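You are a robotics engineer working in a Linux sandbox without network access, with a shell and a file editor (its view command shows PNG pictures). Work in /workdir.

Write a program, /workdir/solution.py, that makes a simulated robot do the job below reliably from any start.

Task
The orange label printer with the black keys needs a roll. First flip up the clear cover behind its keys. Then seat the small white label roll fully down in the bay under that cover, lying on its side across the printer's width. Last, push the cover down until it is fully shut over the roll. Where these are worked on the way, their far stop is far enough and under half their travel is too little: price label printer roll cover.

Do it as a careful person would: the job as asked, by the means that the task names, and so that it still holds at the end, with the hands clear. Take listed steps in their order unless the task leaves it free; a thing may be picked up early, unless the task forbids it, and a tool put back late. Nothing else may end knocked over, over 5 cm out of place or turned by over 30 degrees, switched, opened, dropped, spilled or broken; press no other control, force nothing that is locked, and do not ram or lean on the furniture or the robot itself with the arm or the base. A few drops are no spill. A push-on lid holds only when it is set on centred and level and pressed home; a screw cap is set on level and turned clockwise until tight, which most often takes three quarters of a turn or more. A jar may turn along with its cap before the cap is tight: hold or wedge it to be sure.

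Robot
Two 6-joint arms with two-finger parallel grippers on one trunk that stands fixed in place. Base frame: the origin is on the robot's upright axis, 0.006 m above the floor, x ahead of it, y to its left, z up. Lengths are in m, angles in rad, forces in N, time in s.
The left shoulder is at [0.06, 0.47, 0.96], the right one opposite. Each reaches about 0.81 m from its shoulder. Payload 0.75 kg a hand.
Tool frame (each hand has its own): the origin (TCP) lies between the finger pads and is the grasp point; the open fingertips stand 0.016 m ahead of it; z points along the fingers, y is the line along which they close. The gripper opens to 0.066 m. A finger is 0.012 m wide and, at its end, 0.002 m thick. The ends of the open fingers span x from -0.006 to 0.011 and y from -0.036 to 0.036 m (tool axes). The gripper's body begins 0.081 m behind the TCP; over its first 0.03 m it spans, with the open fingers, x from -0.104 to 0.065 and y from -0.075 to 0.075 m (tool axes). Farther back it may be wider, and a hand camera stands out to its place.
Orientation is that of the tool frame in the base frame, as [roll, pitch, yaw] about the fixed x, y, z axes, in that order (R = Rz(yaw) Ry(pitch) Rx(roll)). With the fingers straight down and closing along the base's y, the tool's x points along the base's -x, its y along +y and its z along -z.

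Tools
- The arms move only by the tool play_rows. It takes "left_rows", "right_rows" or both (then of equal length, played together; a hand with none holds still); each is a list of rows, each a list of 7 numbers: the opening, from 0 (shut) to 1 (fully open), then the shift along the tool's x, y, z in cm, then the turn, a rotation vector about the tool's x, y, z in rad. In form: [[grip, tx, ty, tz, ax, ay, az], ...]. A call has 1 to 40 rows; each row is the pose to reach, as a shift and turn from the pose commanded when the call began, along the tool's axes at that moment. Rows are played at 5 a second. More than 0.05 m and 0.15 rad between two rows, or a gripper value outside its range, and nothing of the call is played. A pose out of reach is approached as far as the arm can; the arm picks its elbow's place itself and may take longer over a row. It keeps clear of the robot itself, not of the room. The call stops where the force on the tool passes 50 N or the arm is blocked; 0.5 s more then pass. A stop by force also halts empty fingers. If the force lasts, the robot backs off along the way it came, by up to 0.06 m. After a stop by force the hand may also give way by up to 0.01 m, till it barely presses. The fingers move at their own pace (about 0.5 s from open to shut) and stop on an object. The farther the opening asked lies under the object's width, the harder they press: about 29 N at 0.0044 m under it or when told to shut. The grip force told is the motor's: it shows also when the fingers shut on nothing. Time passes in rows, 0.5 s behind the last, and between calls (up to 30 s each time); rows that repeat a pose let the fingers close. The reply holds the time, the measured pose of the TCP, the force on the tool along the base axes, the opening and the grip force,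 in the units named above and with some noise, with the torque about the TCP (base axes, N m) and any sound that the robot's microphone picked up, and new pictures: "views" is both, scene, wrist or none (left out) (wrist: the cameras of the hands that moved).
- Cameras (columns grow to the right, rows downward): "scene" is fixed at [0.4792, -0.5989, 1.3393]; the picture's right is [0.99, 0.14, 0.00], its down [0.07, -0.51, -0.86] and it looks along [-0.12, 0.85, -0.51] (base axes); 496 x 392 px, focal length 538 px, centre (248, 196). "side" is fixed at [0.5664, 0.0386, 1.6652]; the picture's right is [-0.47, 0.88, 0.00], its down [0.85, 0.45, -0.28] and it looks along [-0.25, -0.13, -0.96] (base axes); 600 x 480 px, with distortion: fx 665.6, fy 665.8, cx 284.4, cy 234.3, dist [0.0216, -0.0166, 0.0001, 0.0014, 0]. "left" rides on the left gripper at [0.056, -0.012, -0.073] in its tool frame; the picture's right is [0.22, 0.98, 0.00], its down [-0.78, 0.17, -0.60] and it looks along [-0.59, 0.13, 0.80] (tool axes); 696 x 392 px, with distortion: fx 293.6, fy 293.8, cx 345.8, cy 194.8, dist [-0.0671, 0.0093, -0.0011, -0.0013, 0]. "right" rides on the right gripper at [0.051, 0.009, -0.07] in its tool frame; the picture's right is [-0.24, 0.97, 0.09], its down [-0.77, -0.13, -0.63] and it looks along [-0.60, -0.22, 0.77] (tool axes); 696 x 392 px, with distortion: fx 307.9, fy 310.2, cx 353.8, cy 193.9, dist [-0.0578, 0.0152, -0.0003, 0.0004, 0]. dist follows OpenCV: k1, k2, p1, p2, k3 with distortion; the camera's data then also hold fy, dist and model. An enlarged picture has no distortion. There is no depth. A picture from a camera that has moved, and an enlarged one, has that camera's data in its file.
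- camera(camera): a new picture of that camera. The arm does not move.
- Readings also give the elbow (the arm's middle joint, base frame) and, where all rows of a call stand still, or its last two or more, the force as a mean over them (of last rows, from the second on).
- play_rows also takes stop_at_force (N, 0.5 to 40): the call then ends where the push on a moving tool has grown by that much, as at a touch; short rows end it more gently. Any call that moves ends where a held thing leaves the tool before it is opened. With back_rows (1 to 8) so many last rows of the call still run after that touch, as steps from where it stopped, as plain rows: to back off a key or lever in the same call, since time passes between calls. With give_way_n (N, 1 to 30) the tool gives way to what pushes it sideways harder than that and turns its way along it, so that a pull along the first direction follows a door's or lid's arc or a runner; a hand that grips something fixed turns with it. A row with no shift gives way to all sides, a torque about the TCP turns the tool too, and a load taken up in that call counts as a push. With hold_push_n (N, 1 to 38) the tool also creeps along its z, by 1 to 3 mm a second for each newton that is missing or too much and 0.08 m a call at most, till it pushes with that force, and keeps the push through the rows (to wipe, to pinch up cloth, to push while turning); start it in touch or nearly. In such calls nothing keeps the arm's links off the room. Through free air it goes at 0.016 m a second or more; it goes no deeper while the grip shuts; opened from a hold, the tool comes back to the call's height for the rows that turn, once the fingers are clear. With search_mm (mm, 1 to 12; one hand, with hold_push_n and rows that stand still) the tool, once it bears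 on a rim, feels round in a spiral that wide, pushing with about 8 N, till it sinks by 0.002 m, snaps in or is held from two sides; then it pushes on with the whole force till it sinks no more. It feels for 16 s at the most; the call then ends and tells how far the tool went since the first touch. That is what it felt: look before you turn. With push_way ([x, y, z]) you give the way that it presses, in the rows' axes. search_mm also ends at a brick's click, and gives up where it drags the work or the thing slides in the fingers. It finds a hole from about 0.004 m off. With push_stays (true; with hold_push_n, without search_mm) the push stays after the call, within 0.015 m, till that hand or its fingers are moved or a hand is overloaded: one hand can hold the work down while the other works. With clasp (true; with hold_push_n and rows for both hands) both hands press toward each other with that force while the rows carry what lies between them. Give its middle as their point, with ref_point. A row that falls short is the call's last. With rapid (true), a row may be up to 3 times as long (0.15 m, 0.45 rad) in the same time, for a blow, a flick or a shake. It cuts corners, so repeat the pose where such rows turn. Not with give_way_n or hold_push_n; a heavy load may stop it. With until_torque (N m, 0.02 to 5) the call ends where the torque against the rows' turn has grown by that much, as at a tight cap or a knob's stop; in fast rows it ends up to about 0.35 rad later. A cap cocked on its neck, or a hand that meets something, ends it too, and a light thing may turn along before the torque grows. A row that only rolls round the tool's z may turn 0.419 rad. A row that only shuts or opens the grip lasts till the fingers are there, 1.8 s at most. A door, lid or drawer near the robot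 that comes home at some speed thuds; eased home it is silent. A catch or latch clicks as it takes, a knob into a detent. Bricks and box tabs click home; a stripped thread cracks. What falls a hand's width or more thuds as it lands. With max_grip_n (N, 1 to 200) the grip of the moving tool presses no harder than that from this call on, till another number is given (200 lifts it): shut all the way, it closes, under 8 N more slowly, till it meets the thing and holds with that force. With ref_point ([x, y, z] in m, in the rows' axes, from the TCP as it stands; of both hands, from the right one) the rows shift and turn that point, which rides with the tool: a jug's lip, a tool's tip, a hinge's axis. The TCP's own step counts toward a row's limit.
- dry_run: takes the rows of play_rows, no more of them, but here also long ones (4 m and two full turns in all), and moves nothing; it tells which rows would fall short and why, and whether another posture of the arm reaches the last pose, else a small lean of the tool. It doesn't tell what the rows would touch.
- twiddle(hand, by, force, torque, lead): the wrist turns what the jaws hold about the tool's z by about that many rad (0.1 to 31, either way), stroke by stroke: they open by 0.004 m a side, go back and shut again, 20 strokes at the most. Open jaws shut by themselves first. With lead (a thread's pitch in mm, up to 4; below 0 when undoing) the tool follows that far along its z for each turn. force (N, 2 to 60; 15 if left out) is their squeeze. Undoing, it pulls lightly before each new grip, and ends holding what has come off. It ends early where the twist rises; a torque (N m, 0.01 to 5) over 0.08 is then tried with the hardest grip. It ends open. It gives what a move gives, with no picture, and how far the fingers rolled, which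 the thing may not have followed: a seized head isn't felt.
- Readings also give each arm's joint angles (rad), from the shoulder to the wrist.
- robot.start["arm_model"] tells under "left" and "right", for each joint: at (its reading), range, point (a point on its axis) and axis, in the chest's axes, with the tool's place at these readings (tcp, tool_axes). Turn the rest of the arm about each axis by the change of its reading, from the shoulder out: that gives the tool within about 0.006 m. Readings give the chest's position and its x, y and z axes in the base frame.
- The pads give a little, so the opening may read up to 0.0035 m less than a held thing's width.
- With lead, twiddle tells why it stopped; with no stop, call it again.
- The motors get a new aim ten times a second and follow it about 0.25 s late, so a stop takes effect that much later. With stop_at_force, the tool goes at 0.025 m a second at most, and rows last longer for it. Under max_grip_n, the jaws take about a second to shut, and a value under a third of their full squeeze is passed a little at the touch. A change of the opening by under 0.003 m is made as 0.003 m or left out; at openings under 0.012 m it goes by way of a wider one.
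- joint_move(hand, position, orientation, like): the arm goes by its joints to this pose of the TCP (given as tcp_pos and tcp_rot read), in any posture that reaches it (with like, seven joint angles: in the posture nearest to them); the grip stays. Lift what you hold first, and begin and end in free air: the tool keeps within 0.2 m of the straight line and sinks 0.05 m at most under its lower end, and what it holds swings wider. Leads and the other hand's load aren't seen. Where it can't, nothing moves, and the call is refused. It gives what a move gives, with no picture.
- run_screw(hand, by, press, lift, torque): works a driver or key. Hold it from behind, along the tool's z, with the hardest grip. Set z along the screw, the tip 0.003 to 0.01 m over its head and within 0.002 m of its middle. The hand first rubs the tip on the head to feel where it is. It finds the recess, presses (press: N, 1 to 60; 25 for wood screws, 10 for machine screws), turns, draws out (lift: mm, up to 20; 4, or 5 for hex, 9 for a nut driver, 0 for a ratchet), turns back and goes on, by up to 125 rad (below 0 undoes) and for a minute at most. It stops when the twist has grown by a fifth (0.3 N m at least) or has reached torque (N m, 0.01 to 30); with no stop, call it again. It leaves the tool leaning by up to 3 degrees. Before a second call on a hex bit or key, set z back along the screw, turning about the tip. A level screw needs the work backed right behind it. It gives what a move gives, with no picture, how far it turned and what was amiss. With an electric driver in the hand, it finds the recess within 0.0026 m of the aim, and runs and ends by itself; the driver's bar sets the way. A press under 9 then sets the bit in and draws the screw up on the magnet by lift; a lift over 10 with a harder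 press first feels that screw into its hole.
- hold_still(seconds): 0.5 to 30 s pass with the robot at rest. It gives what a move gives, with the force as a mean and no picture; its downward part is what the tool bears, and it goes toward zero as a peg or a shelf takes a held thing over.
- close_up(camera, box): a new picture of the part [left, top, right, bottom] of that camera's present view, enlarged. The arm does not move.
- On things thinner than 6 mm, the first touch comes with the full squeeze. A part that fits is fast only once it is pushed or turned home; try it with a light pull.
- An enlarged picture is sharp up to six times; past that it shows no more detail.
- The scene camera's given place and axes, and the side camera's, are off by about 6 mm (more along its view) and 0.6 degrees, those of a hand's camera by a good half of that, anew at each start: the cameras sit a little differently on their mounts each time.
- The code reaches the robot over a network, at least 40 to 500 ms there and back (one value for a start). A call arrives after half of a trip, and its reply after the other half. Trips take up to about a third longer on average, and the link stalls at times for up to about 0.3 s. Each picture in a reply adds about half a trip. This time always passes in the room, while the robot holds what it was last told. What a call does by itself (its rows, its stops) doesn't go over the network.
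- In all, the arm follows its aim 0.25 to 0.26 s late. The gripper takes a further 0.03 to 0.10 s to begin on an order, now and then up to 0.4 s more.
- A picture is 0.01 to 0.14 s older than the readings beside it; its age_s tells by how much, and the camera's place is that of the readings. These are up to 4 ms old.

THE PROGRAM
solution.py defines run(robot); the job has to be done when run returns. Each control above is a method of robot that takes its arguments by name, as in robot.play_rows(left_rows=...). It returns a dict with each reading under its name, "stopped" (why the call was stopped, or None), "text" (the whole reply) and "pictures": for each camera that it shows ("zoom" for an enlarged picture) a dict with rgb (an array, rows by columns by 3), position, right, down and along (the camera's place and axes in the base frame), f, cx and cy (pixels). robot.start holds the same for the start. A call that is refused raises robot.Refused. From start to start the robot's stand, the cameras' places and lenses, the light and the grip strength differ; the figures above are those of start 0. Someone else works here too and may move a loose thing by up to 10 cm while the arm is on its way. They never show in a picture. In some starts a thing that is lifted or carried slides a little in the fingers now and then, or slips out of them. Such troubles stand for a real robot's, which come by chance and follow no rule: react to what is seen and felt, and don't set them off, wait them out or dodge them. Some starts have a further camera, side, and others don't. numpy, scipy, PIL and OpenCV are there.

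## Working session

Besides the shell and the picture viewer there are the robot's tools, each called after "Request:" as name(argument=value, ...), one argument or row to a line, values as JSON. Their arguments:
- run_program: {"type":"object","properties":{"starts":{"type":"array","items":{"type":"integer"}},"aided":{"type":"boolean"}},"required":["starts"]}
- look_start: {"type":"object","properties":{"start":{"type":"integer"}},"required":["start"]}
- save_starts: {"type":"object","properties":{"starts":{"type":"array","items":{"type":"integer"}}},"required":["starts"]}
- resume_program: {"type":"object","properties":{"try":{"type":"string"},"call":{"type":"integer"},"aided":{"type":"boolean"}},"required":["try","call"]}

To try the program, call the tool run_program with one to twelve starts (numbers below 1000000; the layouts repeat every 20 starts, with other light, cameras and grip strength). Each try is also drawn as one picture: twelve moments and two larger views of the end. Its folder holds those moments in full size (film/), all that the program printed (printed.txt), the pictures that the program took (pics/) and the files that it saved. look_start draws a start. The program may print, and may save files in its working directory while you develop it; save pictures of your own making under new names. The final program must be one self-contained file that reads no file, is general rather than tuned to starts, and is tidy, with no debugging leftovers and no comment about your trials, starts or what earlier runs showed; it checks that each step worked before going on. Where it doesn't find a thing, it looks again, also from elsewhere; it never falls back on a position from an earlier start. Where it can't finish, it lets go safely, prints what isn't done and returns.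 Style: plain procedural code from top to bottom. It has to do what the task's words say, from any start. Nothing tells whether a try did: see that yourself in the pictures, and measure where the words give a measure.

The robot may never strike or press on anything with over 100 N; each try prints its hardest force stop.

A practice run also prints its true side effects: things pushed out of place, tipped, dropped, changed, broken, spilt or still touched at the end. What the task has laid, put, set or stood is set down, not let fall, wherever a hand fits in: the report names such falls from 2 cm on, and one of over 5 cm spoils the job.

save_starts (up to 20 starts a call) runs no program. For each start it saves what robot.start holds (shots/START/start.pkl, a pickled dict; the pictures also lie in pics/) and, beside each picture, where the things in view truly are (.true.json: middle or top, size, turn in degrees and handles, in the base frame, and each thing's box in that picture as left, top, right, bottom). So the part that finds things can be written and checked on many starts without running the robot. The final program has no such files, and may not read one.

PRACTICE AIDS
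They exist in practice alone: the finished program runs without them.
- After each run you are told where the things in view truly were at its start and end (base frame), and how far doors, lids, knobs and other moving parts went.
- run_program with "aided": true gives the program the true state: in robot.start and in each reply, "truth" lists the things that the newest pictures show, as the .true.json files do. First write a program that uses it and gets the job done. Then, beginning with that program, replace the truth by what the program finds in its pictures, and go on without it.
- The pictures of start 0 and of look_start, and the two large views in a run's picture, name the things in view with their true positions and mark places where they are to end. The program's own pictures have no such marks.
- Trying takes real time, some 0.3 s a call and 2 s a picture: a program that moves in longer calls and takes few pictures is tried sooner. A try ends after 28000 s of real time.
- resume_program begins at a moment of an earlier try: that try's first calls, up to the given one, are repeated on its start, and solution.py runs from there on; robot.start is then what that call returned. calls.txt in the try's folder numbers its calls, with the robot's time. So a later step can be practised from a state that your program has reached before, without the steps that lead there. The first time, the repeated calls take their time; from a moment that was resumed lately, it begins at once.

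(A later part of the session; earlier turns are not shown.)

```bash
cd /workdir && cat w/p/c_arm.py w/p/d_look.py
```

```text
# ---------------------------------------------------------------- the arms
# Because of friction and sag, a joint only moves up once its aim leads it by `high`, and only
# down once the lead is `low`. Its true angle is its reading plus an offset that the cameras tell.

def kinematics(arm, joints):
    """The tool's pose in the base frame at these joint angles, and the Jacobian."""
    model = arm.model
    frame = pose(position=arm.chest)
    axes = []
    for joint, angle in zip(JOINTS, joints):
        axis, point = unit(np.array(model["axis"][joint])), np.array(model["point"][joint])
        axes.append((frame[:3, :3] @ axis, apply(frame, point)))
        rotation = turn(axis * (angle - model["at"][joint]))
        frame = frame @ pose(rotation, point - rotation @ point)
    tool = frame @ pose(nearest_rotation(model["tool_axes"]), model["tcp"])
    axes, points = np.array(axes).transpose(1, 0, 2)
    return tool, np.c_[np.cross(axes, tool[:3, 3] - points), axes].T


def solve_joints(arm, target, joints, count=6):
    """Joint angles near the given ones for a tool pose in the base frame.

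    With a count of 3 the wrist stays as it is, and only the position is met.
    """
    joints = np.array(joints, float)
    for _ in range(50):
        tool, jacobian = kinematics(arm, joints)
        error, jacobian = difference(target, tool)[:count], jacobian[:count, :count]
        if np.abs(error).max() < 1e-5:
            break
        step = np.linalg.solve(jacobian.T @ jacobian + 1e-5 * np.eye(count), jacobian.T @ error)
        joints[:count] += step * min(1, 0.3 / np.abs(step).max())
    return joints


def posture(job, arm, tool):
    """The true joint angles for a tool pose, with the elbow up and the wrist bent down."""
    joints = solve_joints(arm, job.printer @ tool, [0.8, 0.4, 1.5, 0, 1, 0])
    if joints[4] < 0:
        joints[3:] = joints[3] + np.pi, -joints[4], joints[5] + np.pi
    return (joints + np.pi) % (2 * np.pi) - np.pi


def take_readings(job, reply):
    for arm in job.arms:
        rotation = Rotation.from_euler("xyz", reply[arm.name + "_tcp_rot"]).as_matrix()
        arm.reading = pose(rotation, reply[arm.name + "_tcp_pos"])
        arm.joints = solve_joints(arm, arm.reading, np.array(reply[arm.name + "_joint angles"])[JOINTS])
        arm.opening = reply[arm.name + "_opening"]


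def tool_pose(job, arm):
    """Where the tool is, as well as is known."""
    return inv(job.printer) @ kinematics(arm, arm.joints + arm.offsets)[0]


def play(job, arm, aims):
    """Command these poses (base frame) in turn, with the arm's present grip; gives the reply's text."""
    steps = []
    for start, end in zip([arm.aim] + aims, aims):
        change = difference(end, start)
        count = int(max(norm(change[:3]) / 0.028, norm(change[3:]) / 0.14)) + 1
        steps += [changed(start, change * (k + 1) / count) for k in range(count)]
    for first in range(0, len(steps), 40):
        batch = steps[first:first + 40]
        moves = [inv(arm.aim) @ aim for aim in batch]
        rows = [np.r_[arm.grip / FULL_OPENING, 100 * m[:3, 3], turn_vector(m[:3, :3])].tolist() for m in moves]
        reply = job.robot.play_rows(**{arm.name + "_rows": rows})
        take_readings(job, reply)
        arm.aim = batch[-1]
        if reply["stopped"]:
            for each in job.arms:    # after a stop both arms hold where they are, and no longer sag
                each.aim = each.reading
                each.low, each.high = (each.low - each.high) / 2, (each.high - each.low) / 2
            raise Setback(reply["stopped"])
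    return reply["text"]


def joint_path(job, arm, goals, pace):
    """Joint readings that take the tool through the goals in straight lines, slowing at the end."""
    path = [arm.joints + arm.offsets]
    for goal in goals:
        start, end = path[-1], posture(job, arm, goal)
        first, last = kinematics(arm, start)[0], kinematics(arm, end)[0]
        if norm(difference(last, job.printer @ goal)[:3]) > 0.005:
            raise Setback("the place is out of reach")
        change = difference(last, first)
        count = int(max(norm(change[:3]), np.abs(end - start).max() / 7) / pace) + 1
        parts = np.r_[1:count, count - 0.4, count] if goal is goals[-1] else np.r_[1:count + 1]
        path += [solve_joints(arm, changed(first, part * change), start + part * (end - start), 3)
                 for part in parts / count]
    return np.array(path) - arm.offsets


def move(job, arm, *goals, pace=0.02, touching=False):
    """Take the tool through the goals, leading each joint past its friction."""
    path = joint_path(job, arm, goals, pace)
    lead = np.clip(solve_joints(arm, arm.aim, arm.joints) - arm.joints, arm.low, arm.high)
    turned_at, way, aims = path[0], np.zeros(6), []
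    for previous, joints in zip(path, path[1:]):
        moving = (np.abs(joints - turned_at) > 0.001) | ((joints - turned_at) * way > 0)
        way = np.where(moving, np.sign(joints - turned_at), way)
        turned_at = np.where(moving, joints, turned_at)
        needed = np.select([way > 0, way < 0], [arm.high, arm.low], lead)
        if np.abs(needed - lead)[:3].max() > 0.01:
            aims.append(previous + needed)
        lead = needed
        aims.append(joints + lead)
    play(job, arm, [kinematics(arm, aim)[0] for aim in aims + aims[-1:]])
    if not touching:
        if np.abs(path[-1] - arm.joints).max() > 0.1:
            arm.aim = kinematics(arm, arm.joints + lead)[0]
            raise Setback("the arm is held up")
        short = 0.7 * np.clip(path[-1] - arm.joints, -0.012, 0.012)
        arm.high = np.maximum(arm.high + short * (way > 0), arm.low)
        arm.low = np.minimum(arm.low + short * (way < 0), arm.high)
    trace_move(job, arm, goals[-1], way, aims[-1] - arm.joints)  #DEV


def distance_to(job, arm, goal):
    return norm(tool_pose(job, arm)[:3, 3] - goal[:3, 3])


def settle(job, arm, goal):
    """Move slowly to the goal, and correct until the tool reads within 2 mm of it."""
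    for _ in range(3):
        move(job, arm, goal, pace=0.007)
        if distance_to(job, arm, goal) < 0.002:
            break


def press(job, arm, force, part=FINGERTIP):
    """Bear on what a part of the hand touches, building up to about that force; as play."""
    tool, jacobian = kinematics(arm, arm.joints + arm.offsets)
    push = job.printer[:3, :3] @ force
    give = jacobian.T @ np.r_[push, np.cross(tool[:3, :3] @ part, push)] / STIFFNESS
    start, end = solve_joints(arm, arm.aim, arm.joints), arm.joints + (arm.low + arm.high) / 2 + give
    aims = np.linspace(start, end, 3 + int(np.abs(end - start).max() / 0.012))
    text = play(job, arm, [kinematics(arm, aim)[0] for aim in aims])  #DEV
    trace_move(job, arm, inv(job.printer) @ tool, np.zeros(6), give)  #DEV
    return text  #DEV
    return play(job, arm, [kinematics(arm, aim)[0] for aim in aims])


def set_grip(job, arm, width):
    arm.grip = width
    play(job, arm, [arm.aim] * 3)
    trace("grip", arm.name, width, arm.opening)  #DEV


def hand_rotation(yaw, pitch, lean=0):
    """Fingers down, pitched to point toward the heading `yaw`, then leant about that heading."""
    return about("z", yaw) @ about("x", lean) @ about("y", -pitch) @ FINGERS_DOWN


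def hand_at(rotation, place, part=FINGERTIP):
    """The tool's pose that brings a part of the hand to a place."""
    return pose(rotation, np.array(place) - rotation @ part)


def shifted(tool, x=0.0, y=0.0, z=0.0):
    return pose(position=(x, y, z)) @ tool


def backed_off(tool, distance):
    return tool @ pose(position=(0, 0, -distance))


def awkwardness(job, arm, tool, opening):
    """How bad a pose is for reach, for the wrist, and for room over table, printer and open cover."""
    points = apply(tool, np.vstack([HAND_BODY, *fingers(opening)]))
    by_cover = (np.abs(points[:, :2] - [0.108, 0]) < [0.02, 0.055]).all(1)
    clash = max(0, (np.where(by_cover, 0.135, ground(points, 0.004)) - points[:, 2]).max())
    stretch = norm(apply(job.printer @ tool, WRIST) - arm.chest - arm.model["point"][1])
    if clash > 0.01 or stretch > 0.6:
        return np.inf
    wrist = posture(job, arm, tool)[3:]
    return (2000 * clash + (max(0, stretch - 0.53) / 0.025) ** 2 + 20 * max(0, 0.35 - wrist[1])
            + 20 * max(0, np.abs(wrist).max() - 2.5))


# ---------------------------------------------------------------- looking
# job.doubt is the covariance of the printer's x, y, z and heading and of both arms' offsets.

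def look(job, arm):
    """A view from the hand's camera, with the printer where it is believed to be."""
    picture = job.robot.camera(camera=arm.name)["pictures"][arm.name]
    view = prepare(picture, job.printer @ tool_pose(job, arm) @ arm.mount)
    view.printer = inv(view.camera) @ job.printer
    for finger in fingers(arm.opening):
        hide(view, apply(inv(arm.mount), finger))
    trace_view(view)  #DEV
    return view


def reconcile(job, arm, view):
    """Share out what a hand's view of the printer differs by, to the arm and the printer (Kalman)."""
    seen = view.camera @ view.printer @ pose(position=(0, 0, DECK))
    error = difference(shifted(job.printer, z=DECK), seen)
    tool, jacobian = kinematics(arm, arm.joints + arm.offsets)
    jacobian[:3] += np.cross(jacobian[3:].T, seen[:3, 3] - tool[:3, 3]).T
    effect = np.hstack([-np.eye(6)[:, [0, 1, 2, 5]]] + [jacobian * (each is arm) for each in job.arms])
    drift = np.repeat([0.003 * (each is arm) for each in job.arms], 6)
    for slide in (0.0005, 0.05):
        doubt = job.doubt + np.diag(np.r_[slide, slide, 0, 5 * slide, drift] ** 2)
        weight = inv(effect @ doubt @ effect.T + np.diag(np.repeat([0.0005, 0.005], 3) ** 2))
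        if error @ weight @ error < 15:
            break
    gain = doubt @ effect.T @ weight
    job.doubt = doubt - gain @ effect @ doubt
    place, spin, *offsets = np.split(gain @ error, [3, 4, 10])
    job.printer = changed(job.printer, np.r_[place, 0, 0, spin])
    for each, offset in zip(job.arms, offsets):
        each.offsets = each.offsets + offset
    trace("    e", np.round(error[:3] * 1000, 1), np.round(np.degrees(error[3:]), 1), "MOVED" * (slide > 0.01), round(error @ weight @ error), np.round(arm.offsets * 1000), np.round(job.printer[:3, 3] * 1000), round(heading(job.printer), 1), end=1)  #DEV


def sight(job, arm):
    """Find the printer with the hand's camera and correct what is believed; gives the view."""
    view = look(job, arm)
    if arm.held is not None:
        hide(view, apply(inv(arm.mount) @ arm.held, ROLL_CORNERS))
    fit = printer_near(view, view.printer)
    if fit is None or fit.share < 0.6:
        fit = max(fit, printer_anywhere(view), key=lambda fit: fit.hits if fit else 0)
    if fit is None:
        raise Setback("the hand's camera does not show the printer")
    view.printer = fit.pose
    trace("  sight", arm.name[0], fit.hits, round(fit.share, 2))  #DEV
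    reconcile(job, arm, view)
    return view


def approach(job, arm, goal, within):
    """Go to the goal until the hand's camera shows that the tool is that near to it."""
    for _ in range(4):
        move(job, arm, goal)
        view = sight(job, arm)
        if distance_to(job, arm, goal) < within:
            return view
    raise Setback("the hand does not get to its place")


def views_of_printer(job):
    """One after the other, new views from all cameras that show the printer, the fixed ones first."""
    for camera in ("scene", "side", "left", "right"):
        if camera in job.robot.start["pictures"]:
            view = prepare(job.robot.camera(camera=camera)["pictures"][camera])
            fit = printer_anywhere(view)
            if fit:
                view.printer = fit.pose
                yield view


def find_printer(job):
    """Set the printer's pose in the base frame; the hands move about if no camera shows it."""
    view = next(views_of_printer(job), None)
    for aside, yaw in ((0.32, 55), (0.15, 5), (0.35, 25)):
        if view is None:
            for arm in job.arms:
                elsewhere = pose(hand_rotation(-arm.side * yaw, 10), [0.25, arm.side * aside, 1.08])
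                move(job, arm, inv(job.printer) @ elsewhere)
            view = next(views_of_printer(job), None)
    if view is None:
        raise Setback("the printer was not found")
    found = view.camera @ view.printer
    job.printer = pose(about("z", heading(found)), found[:3, 3])
    job.located = True
    job.doubt[:4], job.doubt[:, :4] = 0, 0
    job.doubt[:4, :4] = np.diag([0.008, 0.008, 0.008, 0.012]) ** 2
    trace("printer", job.printer[:3, 3], heading(job.printer))  #DEV


def lookout(arm):
    """The hand's resting pose, clear of the work, with the printer and its cover in view."""
    return hand_at(hand_rotation(-48 * arm.side, 18), [-0.08, 0.16 * arm.side, 0.2])


def survey(job, arm):
    """A view of the printer from the hand's resting pose."""
    if arm.held is None:
        arm.grip = FULL_OPENING
    try:
        return approach(job, arm, lookout(arm), 0.025)
    except Setback:
        find_printer(job)
        return approach(job, arm, lookout(arm), 0.025)


def all_views(job, *arms):
    """New views of the printer: from these hands at rest, then from every camera."""
    for arm in arms:
        yield survey(job, arm)
    yield from views_of_printer(job)


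def cover_angle(job):
    """The cover's angle in degrees, from the first camera that shows its tab."""
    for view in all_views(job, job.right, job.left):
        angle = cover_angle_in(view)
        if angle is not None:
            return angle
    raise Setback("the cover's tab was not found")


def find_roll(job):
    """The roll's pose, from the first camera that shows it clearly, or else from the best one."""
    found = []
    for view in all_views(job, job.left, job.right):
        found.append(roll_anywhere(view))
        if found[-1][0] > 0.85:
            break
    score, roll = max(found, key=lambda entry: entry[0])
    if score < 0.6:
        raise Setback("the roll was not found")
    return roll


def refit_roll(job, arm, roll, spread, swing):
    """The roll's pose as the hand's camera sees it near the given one, or None."""
    view = look(job, arm)
    score, found = max((roll_near(view, image, roll, spread, swing) for image in (view.not_white, view.colour)),
                       key=lambda entry: entry[0])
    trace("  roll", round(score, 2), np.round((found[:3, 3] - roll[:3, 3]) * 1000, 1), np.round(found[:3, 3] * 1000, 1), np.round(np.degrees(turn_vector(found[:3, :3])), 1))  #DEV
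    view.roll = found  #DEV
    return found if score > 0.65 else None
```

```bash
cd /workdir && cat w/p/e_task.py w/p/z_dev.py
```

```text
# ---------------------------------------------------------------- working the cover

def unlatch_cover(job, angle):
    """Lift the cover out of its catch with a finger under its tab; the left hand holds the printer down."""
    left, right = job.left, job.right
    level = about("y", 20) @ hand_rotation(22, 90) @ about("z", 90)
    lower_tip = FINGERTIP - [0, FULL_OPENING / 2, 0]
    under_tab = hand_at(level, on_cover(angle, [0.022, -0.003, 0.067]), lower_tip)
    move(job, right, shifted(under_tab, x=-0.08, y=-0.07, z=0.09))
    approach(job, right, backed_off(under_tab, 0.09), 0.02)
    approach(job, right, backed_off(under_tab, 0.04), 0.006)
    move(job, right, backed_off(under_tab, 0.012), pace=0.008)

    *way_in, on_display = [hand_at(hand_rotation(-81, pitch), [0.0015, y, z]) for pitch, y, z in
                           ((42, 0.15, 0.12), (50, 0.085, 0.082), (53, 0.042, 0.068), (53, 0.016, 0.051))]
    left.grip = 0
    for tool, within in zip(way_in, (0.03, 0.012, 0.006)):
        approach(job, left, tool, within)
    move(job, left, on_display, pace=0.008, touching=True)
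    press(job, left, [7, -4, -20])

    move(job, right, under_tab, shifted(under_tab, x=0.002, z=0.008), pace=0.004, touching=True)
    latched = tool_pose(job, right)
    trace_tab(job, right)  #DEV
    for force in range(8, 37, 4):
        if force == 16:
            press(job, left, [10, -5, -33])
        press(job, right, force * np.array([0.3, -0.15, 0.95]), lower_tip)
        trace_tab(job, right)  #DEV
        if distance_to(job, right, latched) > 0.018:
            break
    out, _, up = apply(tool_pose(job, right), lower_tip) - HINGE
    lifted = np.degrees(np.arctan2(up, -out)) - 18
    arc = [hand_at(level, on_cover(a, [0.022, -0.003, 0.076]), lower_tip) for a in np.arange(lifted + 4, 36, 4)]
    move(job, right, *(arc or [tool_pose(job, right)]), pace=0.005, touching=True)
    trace_tab(job, right)  #DEV
    move(job, left, *way_in[::-1], lookout(left))
    move(job, right, backed_off(tool_pose(job, right), 0.04), shifted(under_tab, x=-0.08, y=-0.07, z=0.09))


def swing_cover_up(job, angle, beyond):
    """Push the unlatched cover to its far stop, with the shut fingers under its front rim."""
    right = job.right
    rim, finger_back = [0.0255, -0.01, 0.051], [-0.0076, 0, 0.003]
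    arc = [hand_at(hand_rotation(15, 28 + 0.22 * a), on_cover(a, rim), finger_back)
           for a in np.linspace(min(angle, 70), 89 + beyond, 8)]
    approach(job, right, hand_at(hand_rotation(15, 30), [-0.04, -0.01, 0.10]), 0.01)
    set_grip(job, right, 0)
    move(job, right, shifted(arc[0], x=-0.03))
    move(job, right, *arc, pace=0.006, touching=True)
    trace_tab(job, right)  #DEV
    move(job, right, shifted(arc[-1], x=-0.04), shifted(arc[-1], x=-0.08, z=0.04), pace=0.012)


def push_cover_down(job, angle, deeper, force):
    """Draw the cover forward with the shut fingers laid over its tab, and press it home."""
    right = job.right
    arc = [hand_at(hand_rotation(40, 32 + a / 8), on_cover(a, [0.024 + deeper, 0.004, 0.086 + 0.008 * a / 90]))
           for a in np.linspace(angle, 0, 12)]
    approach(job, right, hand_at(hand_rotation(40, 20), [-0.02, -0.05, 0.14]), 0.015)
    set_grip(job, right, 0)
    over = shifted(arc[0], z=0.175 - arc[0][2, 3])
    move(job, right, shifted(tool_pose(job, right), z=0.02), over, shifted(arc[0], z=0.02))
    trace_tab(job, right)  #DEV
    move(job, right, *arc, pace=0.006, touching=True)
    for push in range(10, force + 1, 5):
        if "click" in press(job, right, push * np.array([0.15, 0.15, -1])):
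            break
    trace_tab(job, right)  #DEV
    move(job, right, shifted(tool_pose(job, right), z=0.05))


# ---------------------------------------------------------------- carrying the roll

def grasp_pose(roll, pitch, lean):
    """The tool's pose on a lying roll, as deep as the lower fingertip has room for."""
    room = 0.012 if roll[2, 3] < 2 * ROLL_RADIUS else 0.009
    (sin_pitch, sin_lean), (cos_pitch, cos_lean) = (f(np.radians([pitch, lean])) for f in (np.sin, np.cos))
    depth = np.clip((room - 0.023 * abs(sin_lean)) / cos_lean, 0.004, 0.0095)
    along = 0.0177 - (depth - 0.0054 * sin_pitch) / cos_pitch
    return hand_at(hand_rotation(heading(roll), pitch, lean), roll[:3, 3], [0.001, 0, along])


def seat_pose(arm, held, lean):
    """The tool's pose with the held roll in the bay and the fingertips just over the bay's ribs."""
    pitch = np.degrees(np.arctan2(held[2, 0], -held[0, 0]))
    tool = hand_at(hand_rotation(-90 * arm.side, pitch, lean * arm.side), SEAT + [0.001, 0, 0], held[:3, 3])
    lowest = apply(tool, np.vstack(fingers(RELEASE_OPENING)))[:, 2].min()
    return shifted(tool, z=max(0.002, DECK + 0.0045 - lowest))


def best_lean(job, arm, held):
    """The cost and the lean toward the robot with which this arm best lays the roll in the bay."""
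    return min((awkwardness(job, arm, seat_pose(arm, held, lean), RELEASE_OPENING) + lean / 15, lean)
               for lean in (15, 20, 25, 30))


def plan_grasp(job, roll):
    """The arm, the roll's pose as that arm takes it (end for end or not), the pitch and the lean."""
    plans = []
    for arm in job.arms:
        across = 10 if arm.side * roll[1, 3] < -0.06 else 0
        for flip, pitch, lean in grid([0, 180], [42, 32, 20], range(-24, 25, 8)):
            taken = roll @ pose(about("z", flip))
            tool = grasp_pose(taken, pitch, lean)
            cost = awkwardness(job, arm, shifted(tool, z=0.003), GRASP_OPENING) + (lean / 12) ** 2
            if cost < np.inf:
                plans.append((cost + across + best_lean(job, arm, inv(tool) @ taken)[0], arm, taken, pitch, lean))
    cost, *plan = min(plans, key=lambda plan: plan[0], default=[np.inf])
    if cost > 30:
        raise Setback("the roll lies where no hand can take it")
    trace("plan", cost, plan[0].name, heading(plan[1]), plan[2:])  #DEV
    return plan


def pick_roll(job, roll):
    """Take the roll by its sides, following it by camera on the way in; gives the arm."""
    arm, roll, pitch, lean = plan_grasp(job, roll)
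    if arm.side * roll[1, 3] < -0.02:
        other = job.left if arm is job.right else job.right
        move(job, other, shifted(lookout(other), x=-0.04, y=0.2 * other.side, z=0.04))
    high = backed_off(grasp_pose(roll, min(pitch, 30), lean), 0.075)
    move(job, arm, shifted(high, z=0.17 - high[2, 3]))
    for part, back, spread, swing in ((0.7, 0.075, 0.024, 15), (0.85, 0.035, 0.012, 5)):
        move(job, arm, backed_off(grasp_pose(roll, part * pitch, lean), back))
        arm.grip = GRASP_OPENING
        roll = refit_roll(job, arm, roll, [spread, spread, spread / 2], swing)
        if roll is None:
            raise Setback("the roll is no longer where it was")
    set_grip(job, arm, GRASP_OPENING)
    tool = grasp_pose(roll, pitch, lean)
    move(job, arm, backed_off(tool, 0.022), pace=0.007)
    settle(job, arm, tool)
    refit_roll(job, arm, roll, [0.006, 0.006, 0.003], 0)  #DEV
    set_grip(job, arm, 0)
    if abs(arm.opening - 2 * ROLL_RADIUS) > 0.004:
        raise Setback("the fingers missed the roll")
    arm.held = inv(tool_pose(job, arm)) @ roll
    arm.held[1, 3] = 0
    arm.held[:3, :3] = tool[:3, :3].T @ roll[:3, :3] @ about("x", lean)
    arm.picked_at = tool_pose(job, arm)
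    move(job, arm, shifted(arm.picked_at, z=0.035), pace=0.01)
    check_hold(job, arm)
    return arm


def check_hold(job, arm):
    """Make sure that the roll is still in the fingers, and see where it sits in them."""
    if abs(arm.opening - 2 * ROLL_RADIUS) > 0.006:
        raise Setback("the roll has left the fingers")
    tool = tool_pose(job, arm)
    roll = refit_roll(job, arm, tool @ arm.held, [0.012, 0, 0.009], 0)
    if roll is not None:
        arm.held = inv(tool) @ roll
    trace("  held", np.round(arm.held[:3, 3] * 1000, 1), np.round(arm.held[:3, 0], 3), arm.opening)  #DEV


def seat_roll(job, arm):
    """Carry the held roll in from the side, lay it in the bay and draw the hand back."""
    _, lean = best_lean(job, arm, arm.held)
    trace("lean", lean, _)  #DEV
    seat = seat_pose(arm, arm.held, lean)
    approach(job, arm, shifted(seat, x=-0.02, y=0.11 * arm.side, z=0.035), 0.02)
    approach(job, arm, shifted(seat, x=-0.008, y=0.014 * arm.side, z=0.018), 0.006)
    check_hold(job, arm)
    settle(job, arm, seat_pose(arm, arm.held, lean))
    trace_tab(job, arm)  #DEV
    set_grip(job, arm, RELEASE_OPENING)
    arm.held = None
    arm.grip = 0.038
    clear = backed_off(tool_pose(job, arm), 0.04)
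    move(job, arm, clear, pace=0.008)
    move(job, arm, shifted(clear, x=-0.04, z=0.04))


def is_seated(roll):
    off = np.abs(roll[:3, 3] - SEAT)
    return (off < [0.0045, 0.008, 0.003]).all() and abs(roll[1, 0]) > np.cos(np.radians(8))


# ---------------------------------------------------------------- the job
# Each step looks first. It gives True if its part is done, and else makes one attempt at it.

def locate_printer(job, attempt):
    for arm in job.arms:
        aside = pose(hand_rotation(-30 * arm.side, 10), [0.27, (0.22 + 0.02 * attempt) * arm.side, 1.08])
        angles = Rotation.from_matrix(aside[:3, :3]).as_euler("xyz")
        reply = job.robot.joint_move(hand=arm.name, position=aside[:3, 3].tolist(), orientation=angles.tolist())
        take_readings(job, reply)
        arm.aim = aside
    find_printer(job)
    survey(job, job.left)
    return True


def open_cover(job, attempt):
    angle = cover_angle(job)
    if angle >= 88 - attempt:
        return True
    if angle < 18:
        unlatch_cover(job, max(angle, 0))
    else:
        swing_cover_up(job, angle, min(2 * attempt, 8) if angle > 70 else 0)
    return False


def load_roll(job, attempt):
    arm = next((arm for arm in job.arms if arm.held is not None), None)
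    if arm is None:
        roll = find_roll(job)
        if is_seated(roll):
            return True
        if attempt and cover_angle(job) < 80 and not open_cover(job, attempt):
            return False
        arm = pick_roll(job, roll)
    seat_roll(job, arm)
    return False


def shut_cover(job, attempt):
    angle = cover_angle(job)
    if angle >= 1:
        push_cover_down(job, angle, min(0.003 * attempt, 0.009), min(25 + 5 * attempt, 40))
    return angle < 1


def withdraw(job):
    """Let go of anything but a well held roll, and take both hands back to their resting poses."""
    for arm in job.arms:
        if abs(arm.opening - 2 * ROLL_RADIUS) > 0.006:
            arm.held = None
        if arm.held is None and arm.grip == 0 and arm.opening > 0.002:
            set_grip(job, arm, min(arm.opening + 0.01, FULL_OPENING))
    for arm in sorted(job.arms, key=lambda arm: arm.side * tool_pose(job, arm)[1, 3]):
        tool = tool_pose(job, arm)
        if tool[2, 3] < 0.16:
            clear = backed_off(tool, 0.06)
            move(job, arm, clear, shifted(clear, z=max(0.17 - clear[2, 3], 0)))
        if job.located:
            move(job, arm, lookout(arm))


def leave_off(job, attempt):
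    for arm in job.arms:
        if arm.held is not None:
            move(job, arm, shifted(arm.picked_at, z=0.1), shifted(arm.picked_at, z=0.002 * (1 + attempt)))
            set_grip(job, arm, RELEASE_OPENING)
            arm.held = None
    withdraw(job)
    return True


def work_at(job, step):
    """Repeat a step until it is seen to be done; gives whether it is."""
    for attempt in range(8):
        try:
            if job.entangled:
                withdraw(job)
            job.entangled = False
            if step(job, attempt):
                return True
        except (Setback, job.robot.Refused) as setback:
            trace("SETBACK", setback)  #DEV
            print("Setback:", setback)
            job.entangled = True
    return False


def get_ready(robot):
    start = robot.start
    arms = [SimpleNamespace(name=name, side=side, model=start["arm_model"][name],
                            chest=np.array(start["chest position"]), offsets=np.zeros(6),
                            low=np.array([-4, -40, -14, -6, -6, -4]) / 1000,
                            high=np.array([4, -4, 5, 3, 3, 4]) / 1000, grip=FULL_OPENING, held=None)
            for name, side in (("left", 1), ("right", -1))]
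    job = SimpleNamespace(robot=robot, arms=arms, left=arms[0], right=arms[1], printer=pose(),
                          located=False, entangled=False,
                          doubt=np.diag([0.0] * 4 + [0.02, 0.02, 0.03, 0.05, 0.05, 0.05] * 2) ** 2)
    take_readings(job, start)
    for arm in arms:
        arm.aim = arm.reading
        arm.mount = camera_on_hand(start["pictures"][arm.name], arm.reading, arm.opening)
    return job


def run(robot):
    job = get_ready(robot)
    steps = [(locate_printer, "finding the printer"), (open_cover, "flipping the cover up"),
             (load_roll, "seating the roll"), (shut_cover, "shutting the cover")]
    while steps and work_at(job, steps[0][0]):
        steps.pop(0)
    if steps:
        work_at(job, leave_off)
        print("Not done:", ", ".join(name for _, name in steps))
    else:
        print("Done: the roll lies in its bay and the cover is shut.")


# ---- DEV wrapper
import pickle, sys, traceback
np.set_printoptions(precision=4, suppress=True, linewidth=170)
_OUT = []; _LOG = []; _S = SimpleNamespace(last=None, n=0)
def _fl(x):
    if isinstance(x,(list,tuple,np.ndarray)): return '('+' '.join(_fl(y) for y in x)+')'
    return ('%.4g'%(x+0.0)) if isinstance(x,(float,np.floating)) else str(x)
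def trace(*a, end=0):
    if end: _OUT[-1] += ' '.join(_fl(x) for x in a)[3:]
    else: _OUT.append('%3d '%_S.n+' '.join(_fl(x) for x in a))
def trace_move(job, arm, goal, way, lead):
    r = _S.last; T = tool_pose(job, arm)
    trace(sys._getframe(2).f_code.co_name[:7] + '/' + sys._getframe(1).f_code.co_name[:1], arm.name[0], np.round(apply(T, FINGERTIP)*1000), 'err', np.round((T[:3,3]-goal[:3,3])*1000,1), ''.join('-0+'[int(x)+1] for x in way), np.round(lead*1000), 'F', np.round(r[arm.name+'_wrist_force']), arm.opening)
def trace_view(view): _LOG[-1]['view'] = view
def trace_tab(job, arm):
    look(job, arm)
class _Robot:
    def __init__(s, robot): s._r = robot; s.start = robot.start; s.Refused = robot.Refused
    def __getattr__(s, name):
        def call(**kw):
            r = getattr(s._r, name)(**kw); _S.n += 1
            _LOG.append(dict(n=_S.n, name=name, kw=kw, r=dict(r)))
            if 't' in r: _S.last = r
            odd = [l for l in r['text'].split('\n') if l and not l.startswith(('t:','left_','right_','chest','left joints','right joints','picture'))]
            if odd and name != 'camera': trace('   >>', *odd)
            t = r.get('truth')
            if t:
                T = {x['name']: x for x in (t['things'] if isinstance(t, dict) else t)}
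                c = T.get('price label printer roll cover'); k = T.get('label roll')
                now = (c and (c['now'], c['pivot']), k and k.get('centre'))
                if now != getattr(_S, 'truth', None) and name == 'camera': _S.truth = now; trace('      true', now)
            return r
        return call
_run = run
def run(robot):
    _LOG.append(dict(n=0, name='start', kw={}, r=dict(robot.start)))
    try:
        _run(_Robot(robot))
    except Exception:
        trace(traceback.format_exc()); print(traceback.format_exc()[-300:])
    finally:
        open('out.txt', 'w').write('\n'.join(_OUT) + '\n')
        for e in _LOG:
            if 'view' in e: e['view'] = {k: v for k, v in vars(e['view']).items() if np.size(v) < 100}
        pickle.dump(_LOG, open('log.pkl', 'wb'))
```

```bash
cd /workdir && ls runs | tail -8; cat runs/015_start14/out.txt | cut -c1-200 | head -120
```

```text
013_start7
014_start7
015_start102
015_start14
015_start204
015_start305
015_start406
015_start508
  3       true ((0 (0.544 -0.122 0.844)) (0.496 0.024 0.806))
  3 printer (0.4482 -0.1223 0.7985) -5.027
  4 approac/m l (-81 158 201) err (-0.7 -2.2 0.6) ++-+-- (-1 -5 -12 6 -3 -8) F (-10 15 -5) 0.066
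  5   sight l 377 0.96 e (-15.1 -20.2 15.7) (-1.9 0.7 -3.2)  3 (6 -6 -14 45 0 -47) (446 -121 795) -4.8
  6 approac/m r (-79 -162 200) err (1 -1.7 -0.2) -+++-- (1 -4 5 5 -8 2) F (2 2 8) 0.066
  7   sight r 336 1 e (-6.7 -0.7 11.1) (2.6 0.8 0)  7 (-23 -20 1 52 10 -27) (448 -115 796) -5.1
  7 tab 0 0.85 1
  8 unlatch/m r (-49 -73 188) err (-2 0.4 -0.4) -++--- (-3 1 2 -9 2 -4) F (-1 5 5) 0.066
  9 approac/m r (-46 -35 125) err (-1 1.3 -1.7) ++--++ (1 -4 -12 -8 6 4) F (-5 -11 6) 0.066
 10   sight r 310 1 e (-10.9 2.6 -7) (-0.3 1.6 1)  3 (-15 -8 6 47 -9 -12) (451 -113 791) -5.2
 11 approac/m r (-1 -18 109) err (0.2 0.1 -2.1) -+---+ (0 -7 -14 1 1 -5) F (-8 -10 5) 0.066
 12   sight r 153 0.96 e (0.2 0.1 -0.3) (-0.1 0 -0.1)  0 (-16 -7 5 47 -10 -12) (451 -113 791) -5.2
 13 unlatch/m r (23 -8 103) err (0 -0.3 1.4) -+---- (1 0 -15 0 8 -3) F (-9 -10 5) 0.066
 14 approac/m l (0 152 119) err (-1.2 2.3 -1.2) -+++-- (-3 1 -7 7 0 -4) F (1 -1 6) 0
 15   sight l 298 0.78 e (-0.4 1.4 -4.2) (0 -0.1 0)  3 (-16 -7 7 52 -15 -82) (452 -114 791) -5.3
 16 approac/m l (2 87 77) err (0.3 2 -4.8) ++-+-- (4 -7 -13 11 -4 -8) F (-13 12 3) 0
 17   sight l 261 0.68 e (-1.1 -0.1 0) (-0.2 0 -0.1)  1 (-15 -5 4 52 -13 -83) (453 -115 791) -5.4
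 18 approac/m l (0 41 67) err (-1.7 -0.8 -1.1) ++-+-+ (1 -6 -14 8 -5 -2) F (-12 14 5) 0
 19   sight l 218 0.6 e (-0.5 0.2 0.3) (-0.2 0.2 0)  1 (-15 -4 2 54 -11 -82) (453 -116 792) -5.4
 20 unlatch/m l (2 17 52) err (0.7 0.4 1.3) ++---+ (2 -5 -7 12 -9 -9) F (-14 16 5) 0
 21 unlatch/p l (5 16 53) err (2.7 -0.7 0.9) 000000 (-8 53 26 -61 -25 0) F (-9 4 20) 0
 22 unlatch/m r (32 0 106) err (-3.2 2.8 -0.4) ---+-- (-7 -40 -16 7 5 -10) F (-4 -1 -11) 0.066
 24 unlatch/p r (36 -1 121) err (4.1 -0.6 14.3) 000000 (-6 -17 -12 -10 55 -1) F (-4 1 -4) 0.0658
 25       true ((11.6 (0.544 -0.122 0.844)) (0.496 0.024 0.806))
 26 unlatch/p r (46 -6 143) err (9.4 -4.5 20.2) 000000 (-9 -26 -17 -15 84 -1) F (-1 -2 -10) 0.066
 27       true ((28 (0.544 -0.122 0.844)) (0.496 0.024 0.806))
 28 unlatch/m r (58 -2 146) err (0 0.8 3.2) ---+-- (-2 -37 -13 3 -1 -6) F (-6 -4 -6) 0.0658
 29       true ((33.8 (0.544 -0.122 0.844)) (0.496 0.024 0.806))
 30 unlatch/m l (-78 160 198) err (2.4 0 -1.6) +---++ (4 -48 -6 -4 1 6) F (4 -4 -6) 0
 31 unlatch/m r (-47 -74 192) err (-0.5 -1.3 3.7) +-+++- (1 -28 2 -6 6 0) F (9 12 -4) 0.066
 33 approac/m r (-81 -160 201) err (-1.4 0.2 0.9) --++++ (-6 -27 0 6 4 1) F (11 7 2) 0.066
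 34       true ((34.5 (0.544 -0.122 0.844)) (0.496 0.024 0.806))
 34   sight r 327 1 e (-0.7 -0.9 -0.3) (0.3 0.3 0.5)  3 (-20 -8 7 48 -8 -14) (453 -115 792) -5.6
 34 tab 34.6 0.81 1
 35 approac/m r (-40 -13 98) err (0.4 -2.9 -2) ++---+ (7 -3 -16 -12 -2 10) F (-10 -13 1) 0.066
 36   sight r 253 1 e (-0.4 0.8 -0.2) (-0.1 0.2 -0.1)  1 (-19 -7 6 48 -8 -13) (453 -115 791) -5.6
 37 grip right 0 0
 38 swing_c/m r (8 -12 71) err (0.6 -1.9 -1.8) -+---+ (-2 -6 -14 -10 -6 7) F (-10 -10 3) 0
 39 swing_c/m r (97 -8 104) err (0.7 1.3 -0.2) -+---+ (-2 -9 -8 -18 -4 15) F (-10 -7 4) 0
 40       true ((90 (0.545 -0.122 0.844)) (0.496 0.024 0.806))
 41 swing_c/m r (16 -8 137) err (-0.1 1.4 -6.8) +-+++- (2 -47 12 -7 -5 6) F (11 13 -3) 0
 42 approac/m r (-79 -162 202) err (1 -1.8 1.6) --+++- (-1 -31 7 6 0 2) F (11 9 3) 0.0657
 43   sight r 320 1 e (-0.4 -0.7 0.1) (0.3 0.1 -0.1)  1 (-21 -7 6 50 -7 -13) (453 -114 791) -5.6
 43 tab 90.7 0.83 0.98
 44 approac/m l (-80 158 201) err (-0.3 -2 1.4) 0-++-0 (2 -50 8 2 -11 1) F (12 -13 1) 0.0658
 45   sight l 358 0.96 e (1.4 -0.2 3.2) (-0.4 0 -0.5)  4 (-18 -9 5 55 -10 -87) (453 -114 791) -5.3
 45 rolls ((1 (34 141 14) 1) (1 (34 141 14) 1) (0.57 (124 -123 14) -24))
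 45 plan 7.263 left 0.6629 (42 0)
 46 pick_ro/m l (-2 140 153) err (-1.1 -0.4 -1.7) ++---+ (3 -5 -14 -9 -4 3) F (-12 18 -1) 0.0658
 47 pick_ro/m l (0 142 71) err (-0.2 1.3 -1.7) -++--+ (-2 -6 1 -8 -7 5) F (1 -3 5) 0.0658
 48   roll 1 (-0.6 3.3 2.9) (33.5 144.2 16.5) (0 2.2 1)
 49 pick_ro/m l (15 142 39) err (-1.7 -1.7 0.3) +++--+ (-1 -6 4 -10 -10 7) F (1 -2 5) 0.0438
 50   roll 0.98 (1.4 0.6 -1.2) (34.9 144.9 15.3) (0 1.4 1.3)
 51 grip left 0.044 0.0438
 52 pick_ro/m l (25 145 25) err (0.5 0.5 -0.6) +++--+ (2 -7 2 -7 -6 -1) F (2 -3 6) 0.0438
 53 settle/m l (38 143 9) err (-0.7 -2.1 -0.3) -+-+-- (-5 -9 -7 1 -7 -6) F (-11 15 5) 0.0438
 54 settle/m l (38 146 7) err (-0.7 0.9 -2.2) --+-00 (-3 -48 -6 -4 0 1) F (12 -19 -8) 0.0438
 55 settle/m l (38 146 7) err (-0.6 1.2 -2.2) 00-+++ (-1 -47 -18 2 10 1) F (4 -5 -9) 0.0438
 56   roll 0.91 (2 -0.3 -0.6) (37 144.6 14.7) (0 0.5 1.2)
 57 grip left 0 0.0255
 58 pick_ro/m l (41 146 43) err (0.8 0.1 -1.7) 0--++- (-1 -56 -6 -3 1 1) F (0 0 -10) 0.0255
 59       true ((90 (0.545 -0.122 0.844)) (0.499 0.025 0.842))
 59   roll 0.85 (3.6 0.2 1.9) (39.3 146.4 50.5) (0.2 0.3 1.7)
 59   held (-1.8 0.1 10.7) (-0.741 0 0.672) 0.0255
 59 lean 30 6.942
 60 approac/m l (41 109 104) err (1.5 0.3 2.3) --++-- (-3 -51 -2 2 -2 3) F (15 -14 -6) 0.0255
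 61       true ((90 (0.545 -0.122 0.844)) (0.496 -0.007 0.901))
 61   sight l 248 0.66 e (-1.6 -1.2 -1.5) (-0.2 0.2 -0.2)  2 (-16 -5 1 55 -8 -85) (453 -115 792) -5.3
 62 approac/m l (51 15 82) err (-0.6 2.1 -2.5) ++--++ (2 -6 -17 2 0 1) F (-19 19 1) 0.0255
 63       true ((90 (0.545 -0.122 0.844)) (0.497 -0.101 0.881))
 63   sight l 167 0.67 e (-1.4 0.5 -0.1) (-0.5 0 0.2)  4 (-15 -2 -4 57 -8 -84) (454 -116 792) -5.4
 64       true ((90 (0.545 -0.122 0.844)) (0.496 -0.101 0.88))
 64   roll 0.5 (-0.8 5.3 1) (45.4 21.9 89.5) (24.7 -22.1 -87.6)
 64   held (-1.8 0.1 10.7) (-0.741 0 0.672) 0.0255
 65 settle/m l (59 -2 66) err (-0.1 -0.4 -1) ++--++ (2 -12 -7 0 -4 4) F (-12 15 4) 0.0255
 66       true ((90 (0.545 -0.122 0.844)) (0.505 -0.118 0.864))
 67 grip left 0.033 0.0334
 68 seat_ro/m l (46 25 91) err (1.3 0.6 -1.8) --++-- (-1 -59 8 6 -12 -9) F (20 -22 -4) 0.0385
 69 seat_ro/m l (3 25 132) err (-1.4 0.2 -1.1) +-+--+ (-2 -54 -3 13 -3 -13) F (17 -19 -3) 0.0385
 70 approac/m l (-81 160 204) err (-0.9 0.2 4) +-+-++ (0 -42 -9 -2 6 3) F (6 -7 -3) 0.066
 71       true ((90 (0.544 -0.12 0.844)) (0.505 -0.113 0.856))
 71   sight l 349 0.93 e (3.4 -0.2 1.2) (-0.1 0.2 -0.6)  8 (-17 0 -6 56 -11 -84) (453 -116 791) -5.1
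 71 rolls ((0.92 (56 5 64) -90) (0.55 (100 -54 13) -88) (0.52 (117 -72 14) 17))
 72 approac/m r (-81 -160 201) err (-0.8 0 0.8) -+-++- (-1 0 -19 -1 3 2) F (-12 -7 -6) 0.0657
 73   sight r 313 0.96 e (1.1 -1.5 0) (0.2 0.2 0.2)  3 (-26 -10 9 50 -7 -16) (453 -116 791) -5.2
 73 tab 90.5 0.84 1
 74 approac/m r (-17 -50 139) err (3 0.5 -1) ++---+ (4 -10 -8 -1 -6 6) F (-12 -10 -2) 0.0657
 75   sight r 227 0.95 e (0 -0.1 -0.8) (0.3 0 0.1)  2 (-26 -9 9 52 -9 -17) (453 -116 791) -5.3
 76 grip right 0 0
 77 push_co/m r (134 3 140) err (-3.1 -0.8 -1.6) -+++-- (-5 -2 -4 11 -6 -13) F (4 3 6) 0
 79 push_co/m r (28 4 90) err (3.7 0 4.1) +++--+ (7 0 2 6 3 -2) F (5 2 9) 0
 80 push_co/p r (27 3 90) err (-0.7 -0.6 -0.5) 000000 (0 22 13 4 25 0) F (7 5 8) 0
 81    >> heard: click
 81 push_co/p r (25 2 87) err (-2.1 -1.3 -2.4) 000000 (0 33 19 6 36 0) F (7 6 10) 0
 82       true ((0 (0.544 -0.121 0.844)) (0.505 -0.113 0.856))
 83 push_co/m r (23 1 130) err (-1.6 -0.6 -6.8) 0--++- (-1 -43 -11 -4 -5 5) F (-1 -1 -9) 0
 84 approac/m r (-79 -160 207) err (0.9 -0.2 6.5) --+++- (-6 -24 1 9 2 -11) F (11 10 2) 0.0657
 85       true ((0 (0.543 -0.121 0.844)) (0.505 -0.114 0.856))
 85   sight r 333 0.97 e (0.1 0.1 0.3) (0.2 0.2 0.5)  2 (-26 -9 8 52 -9 -18) (453 -115 791) -5.5
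 85 tab 0.1 0.89 0.98
```

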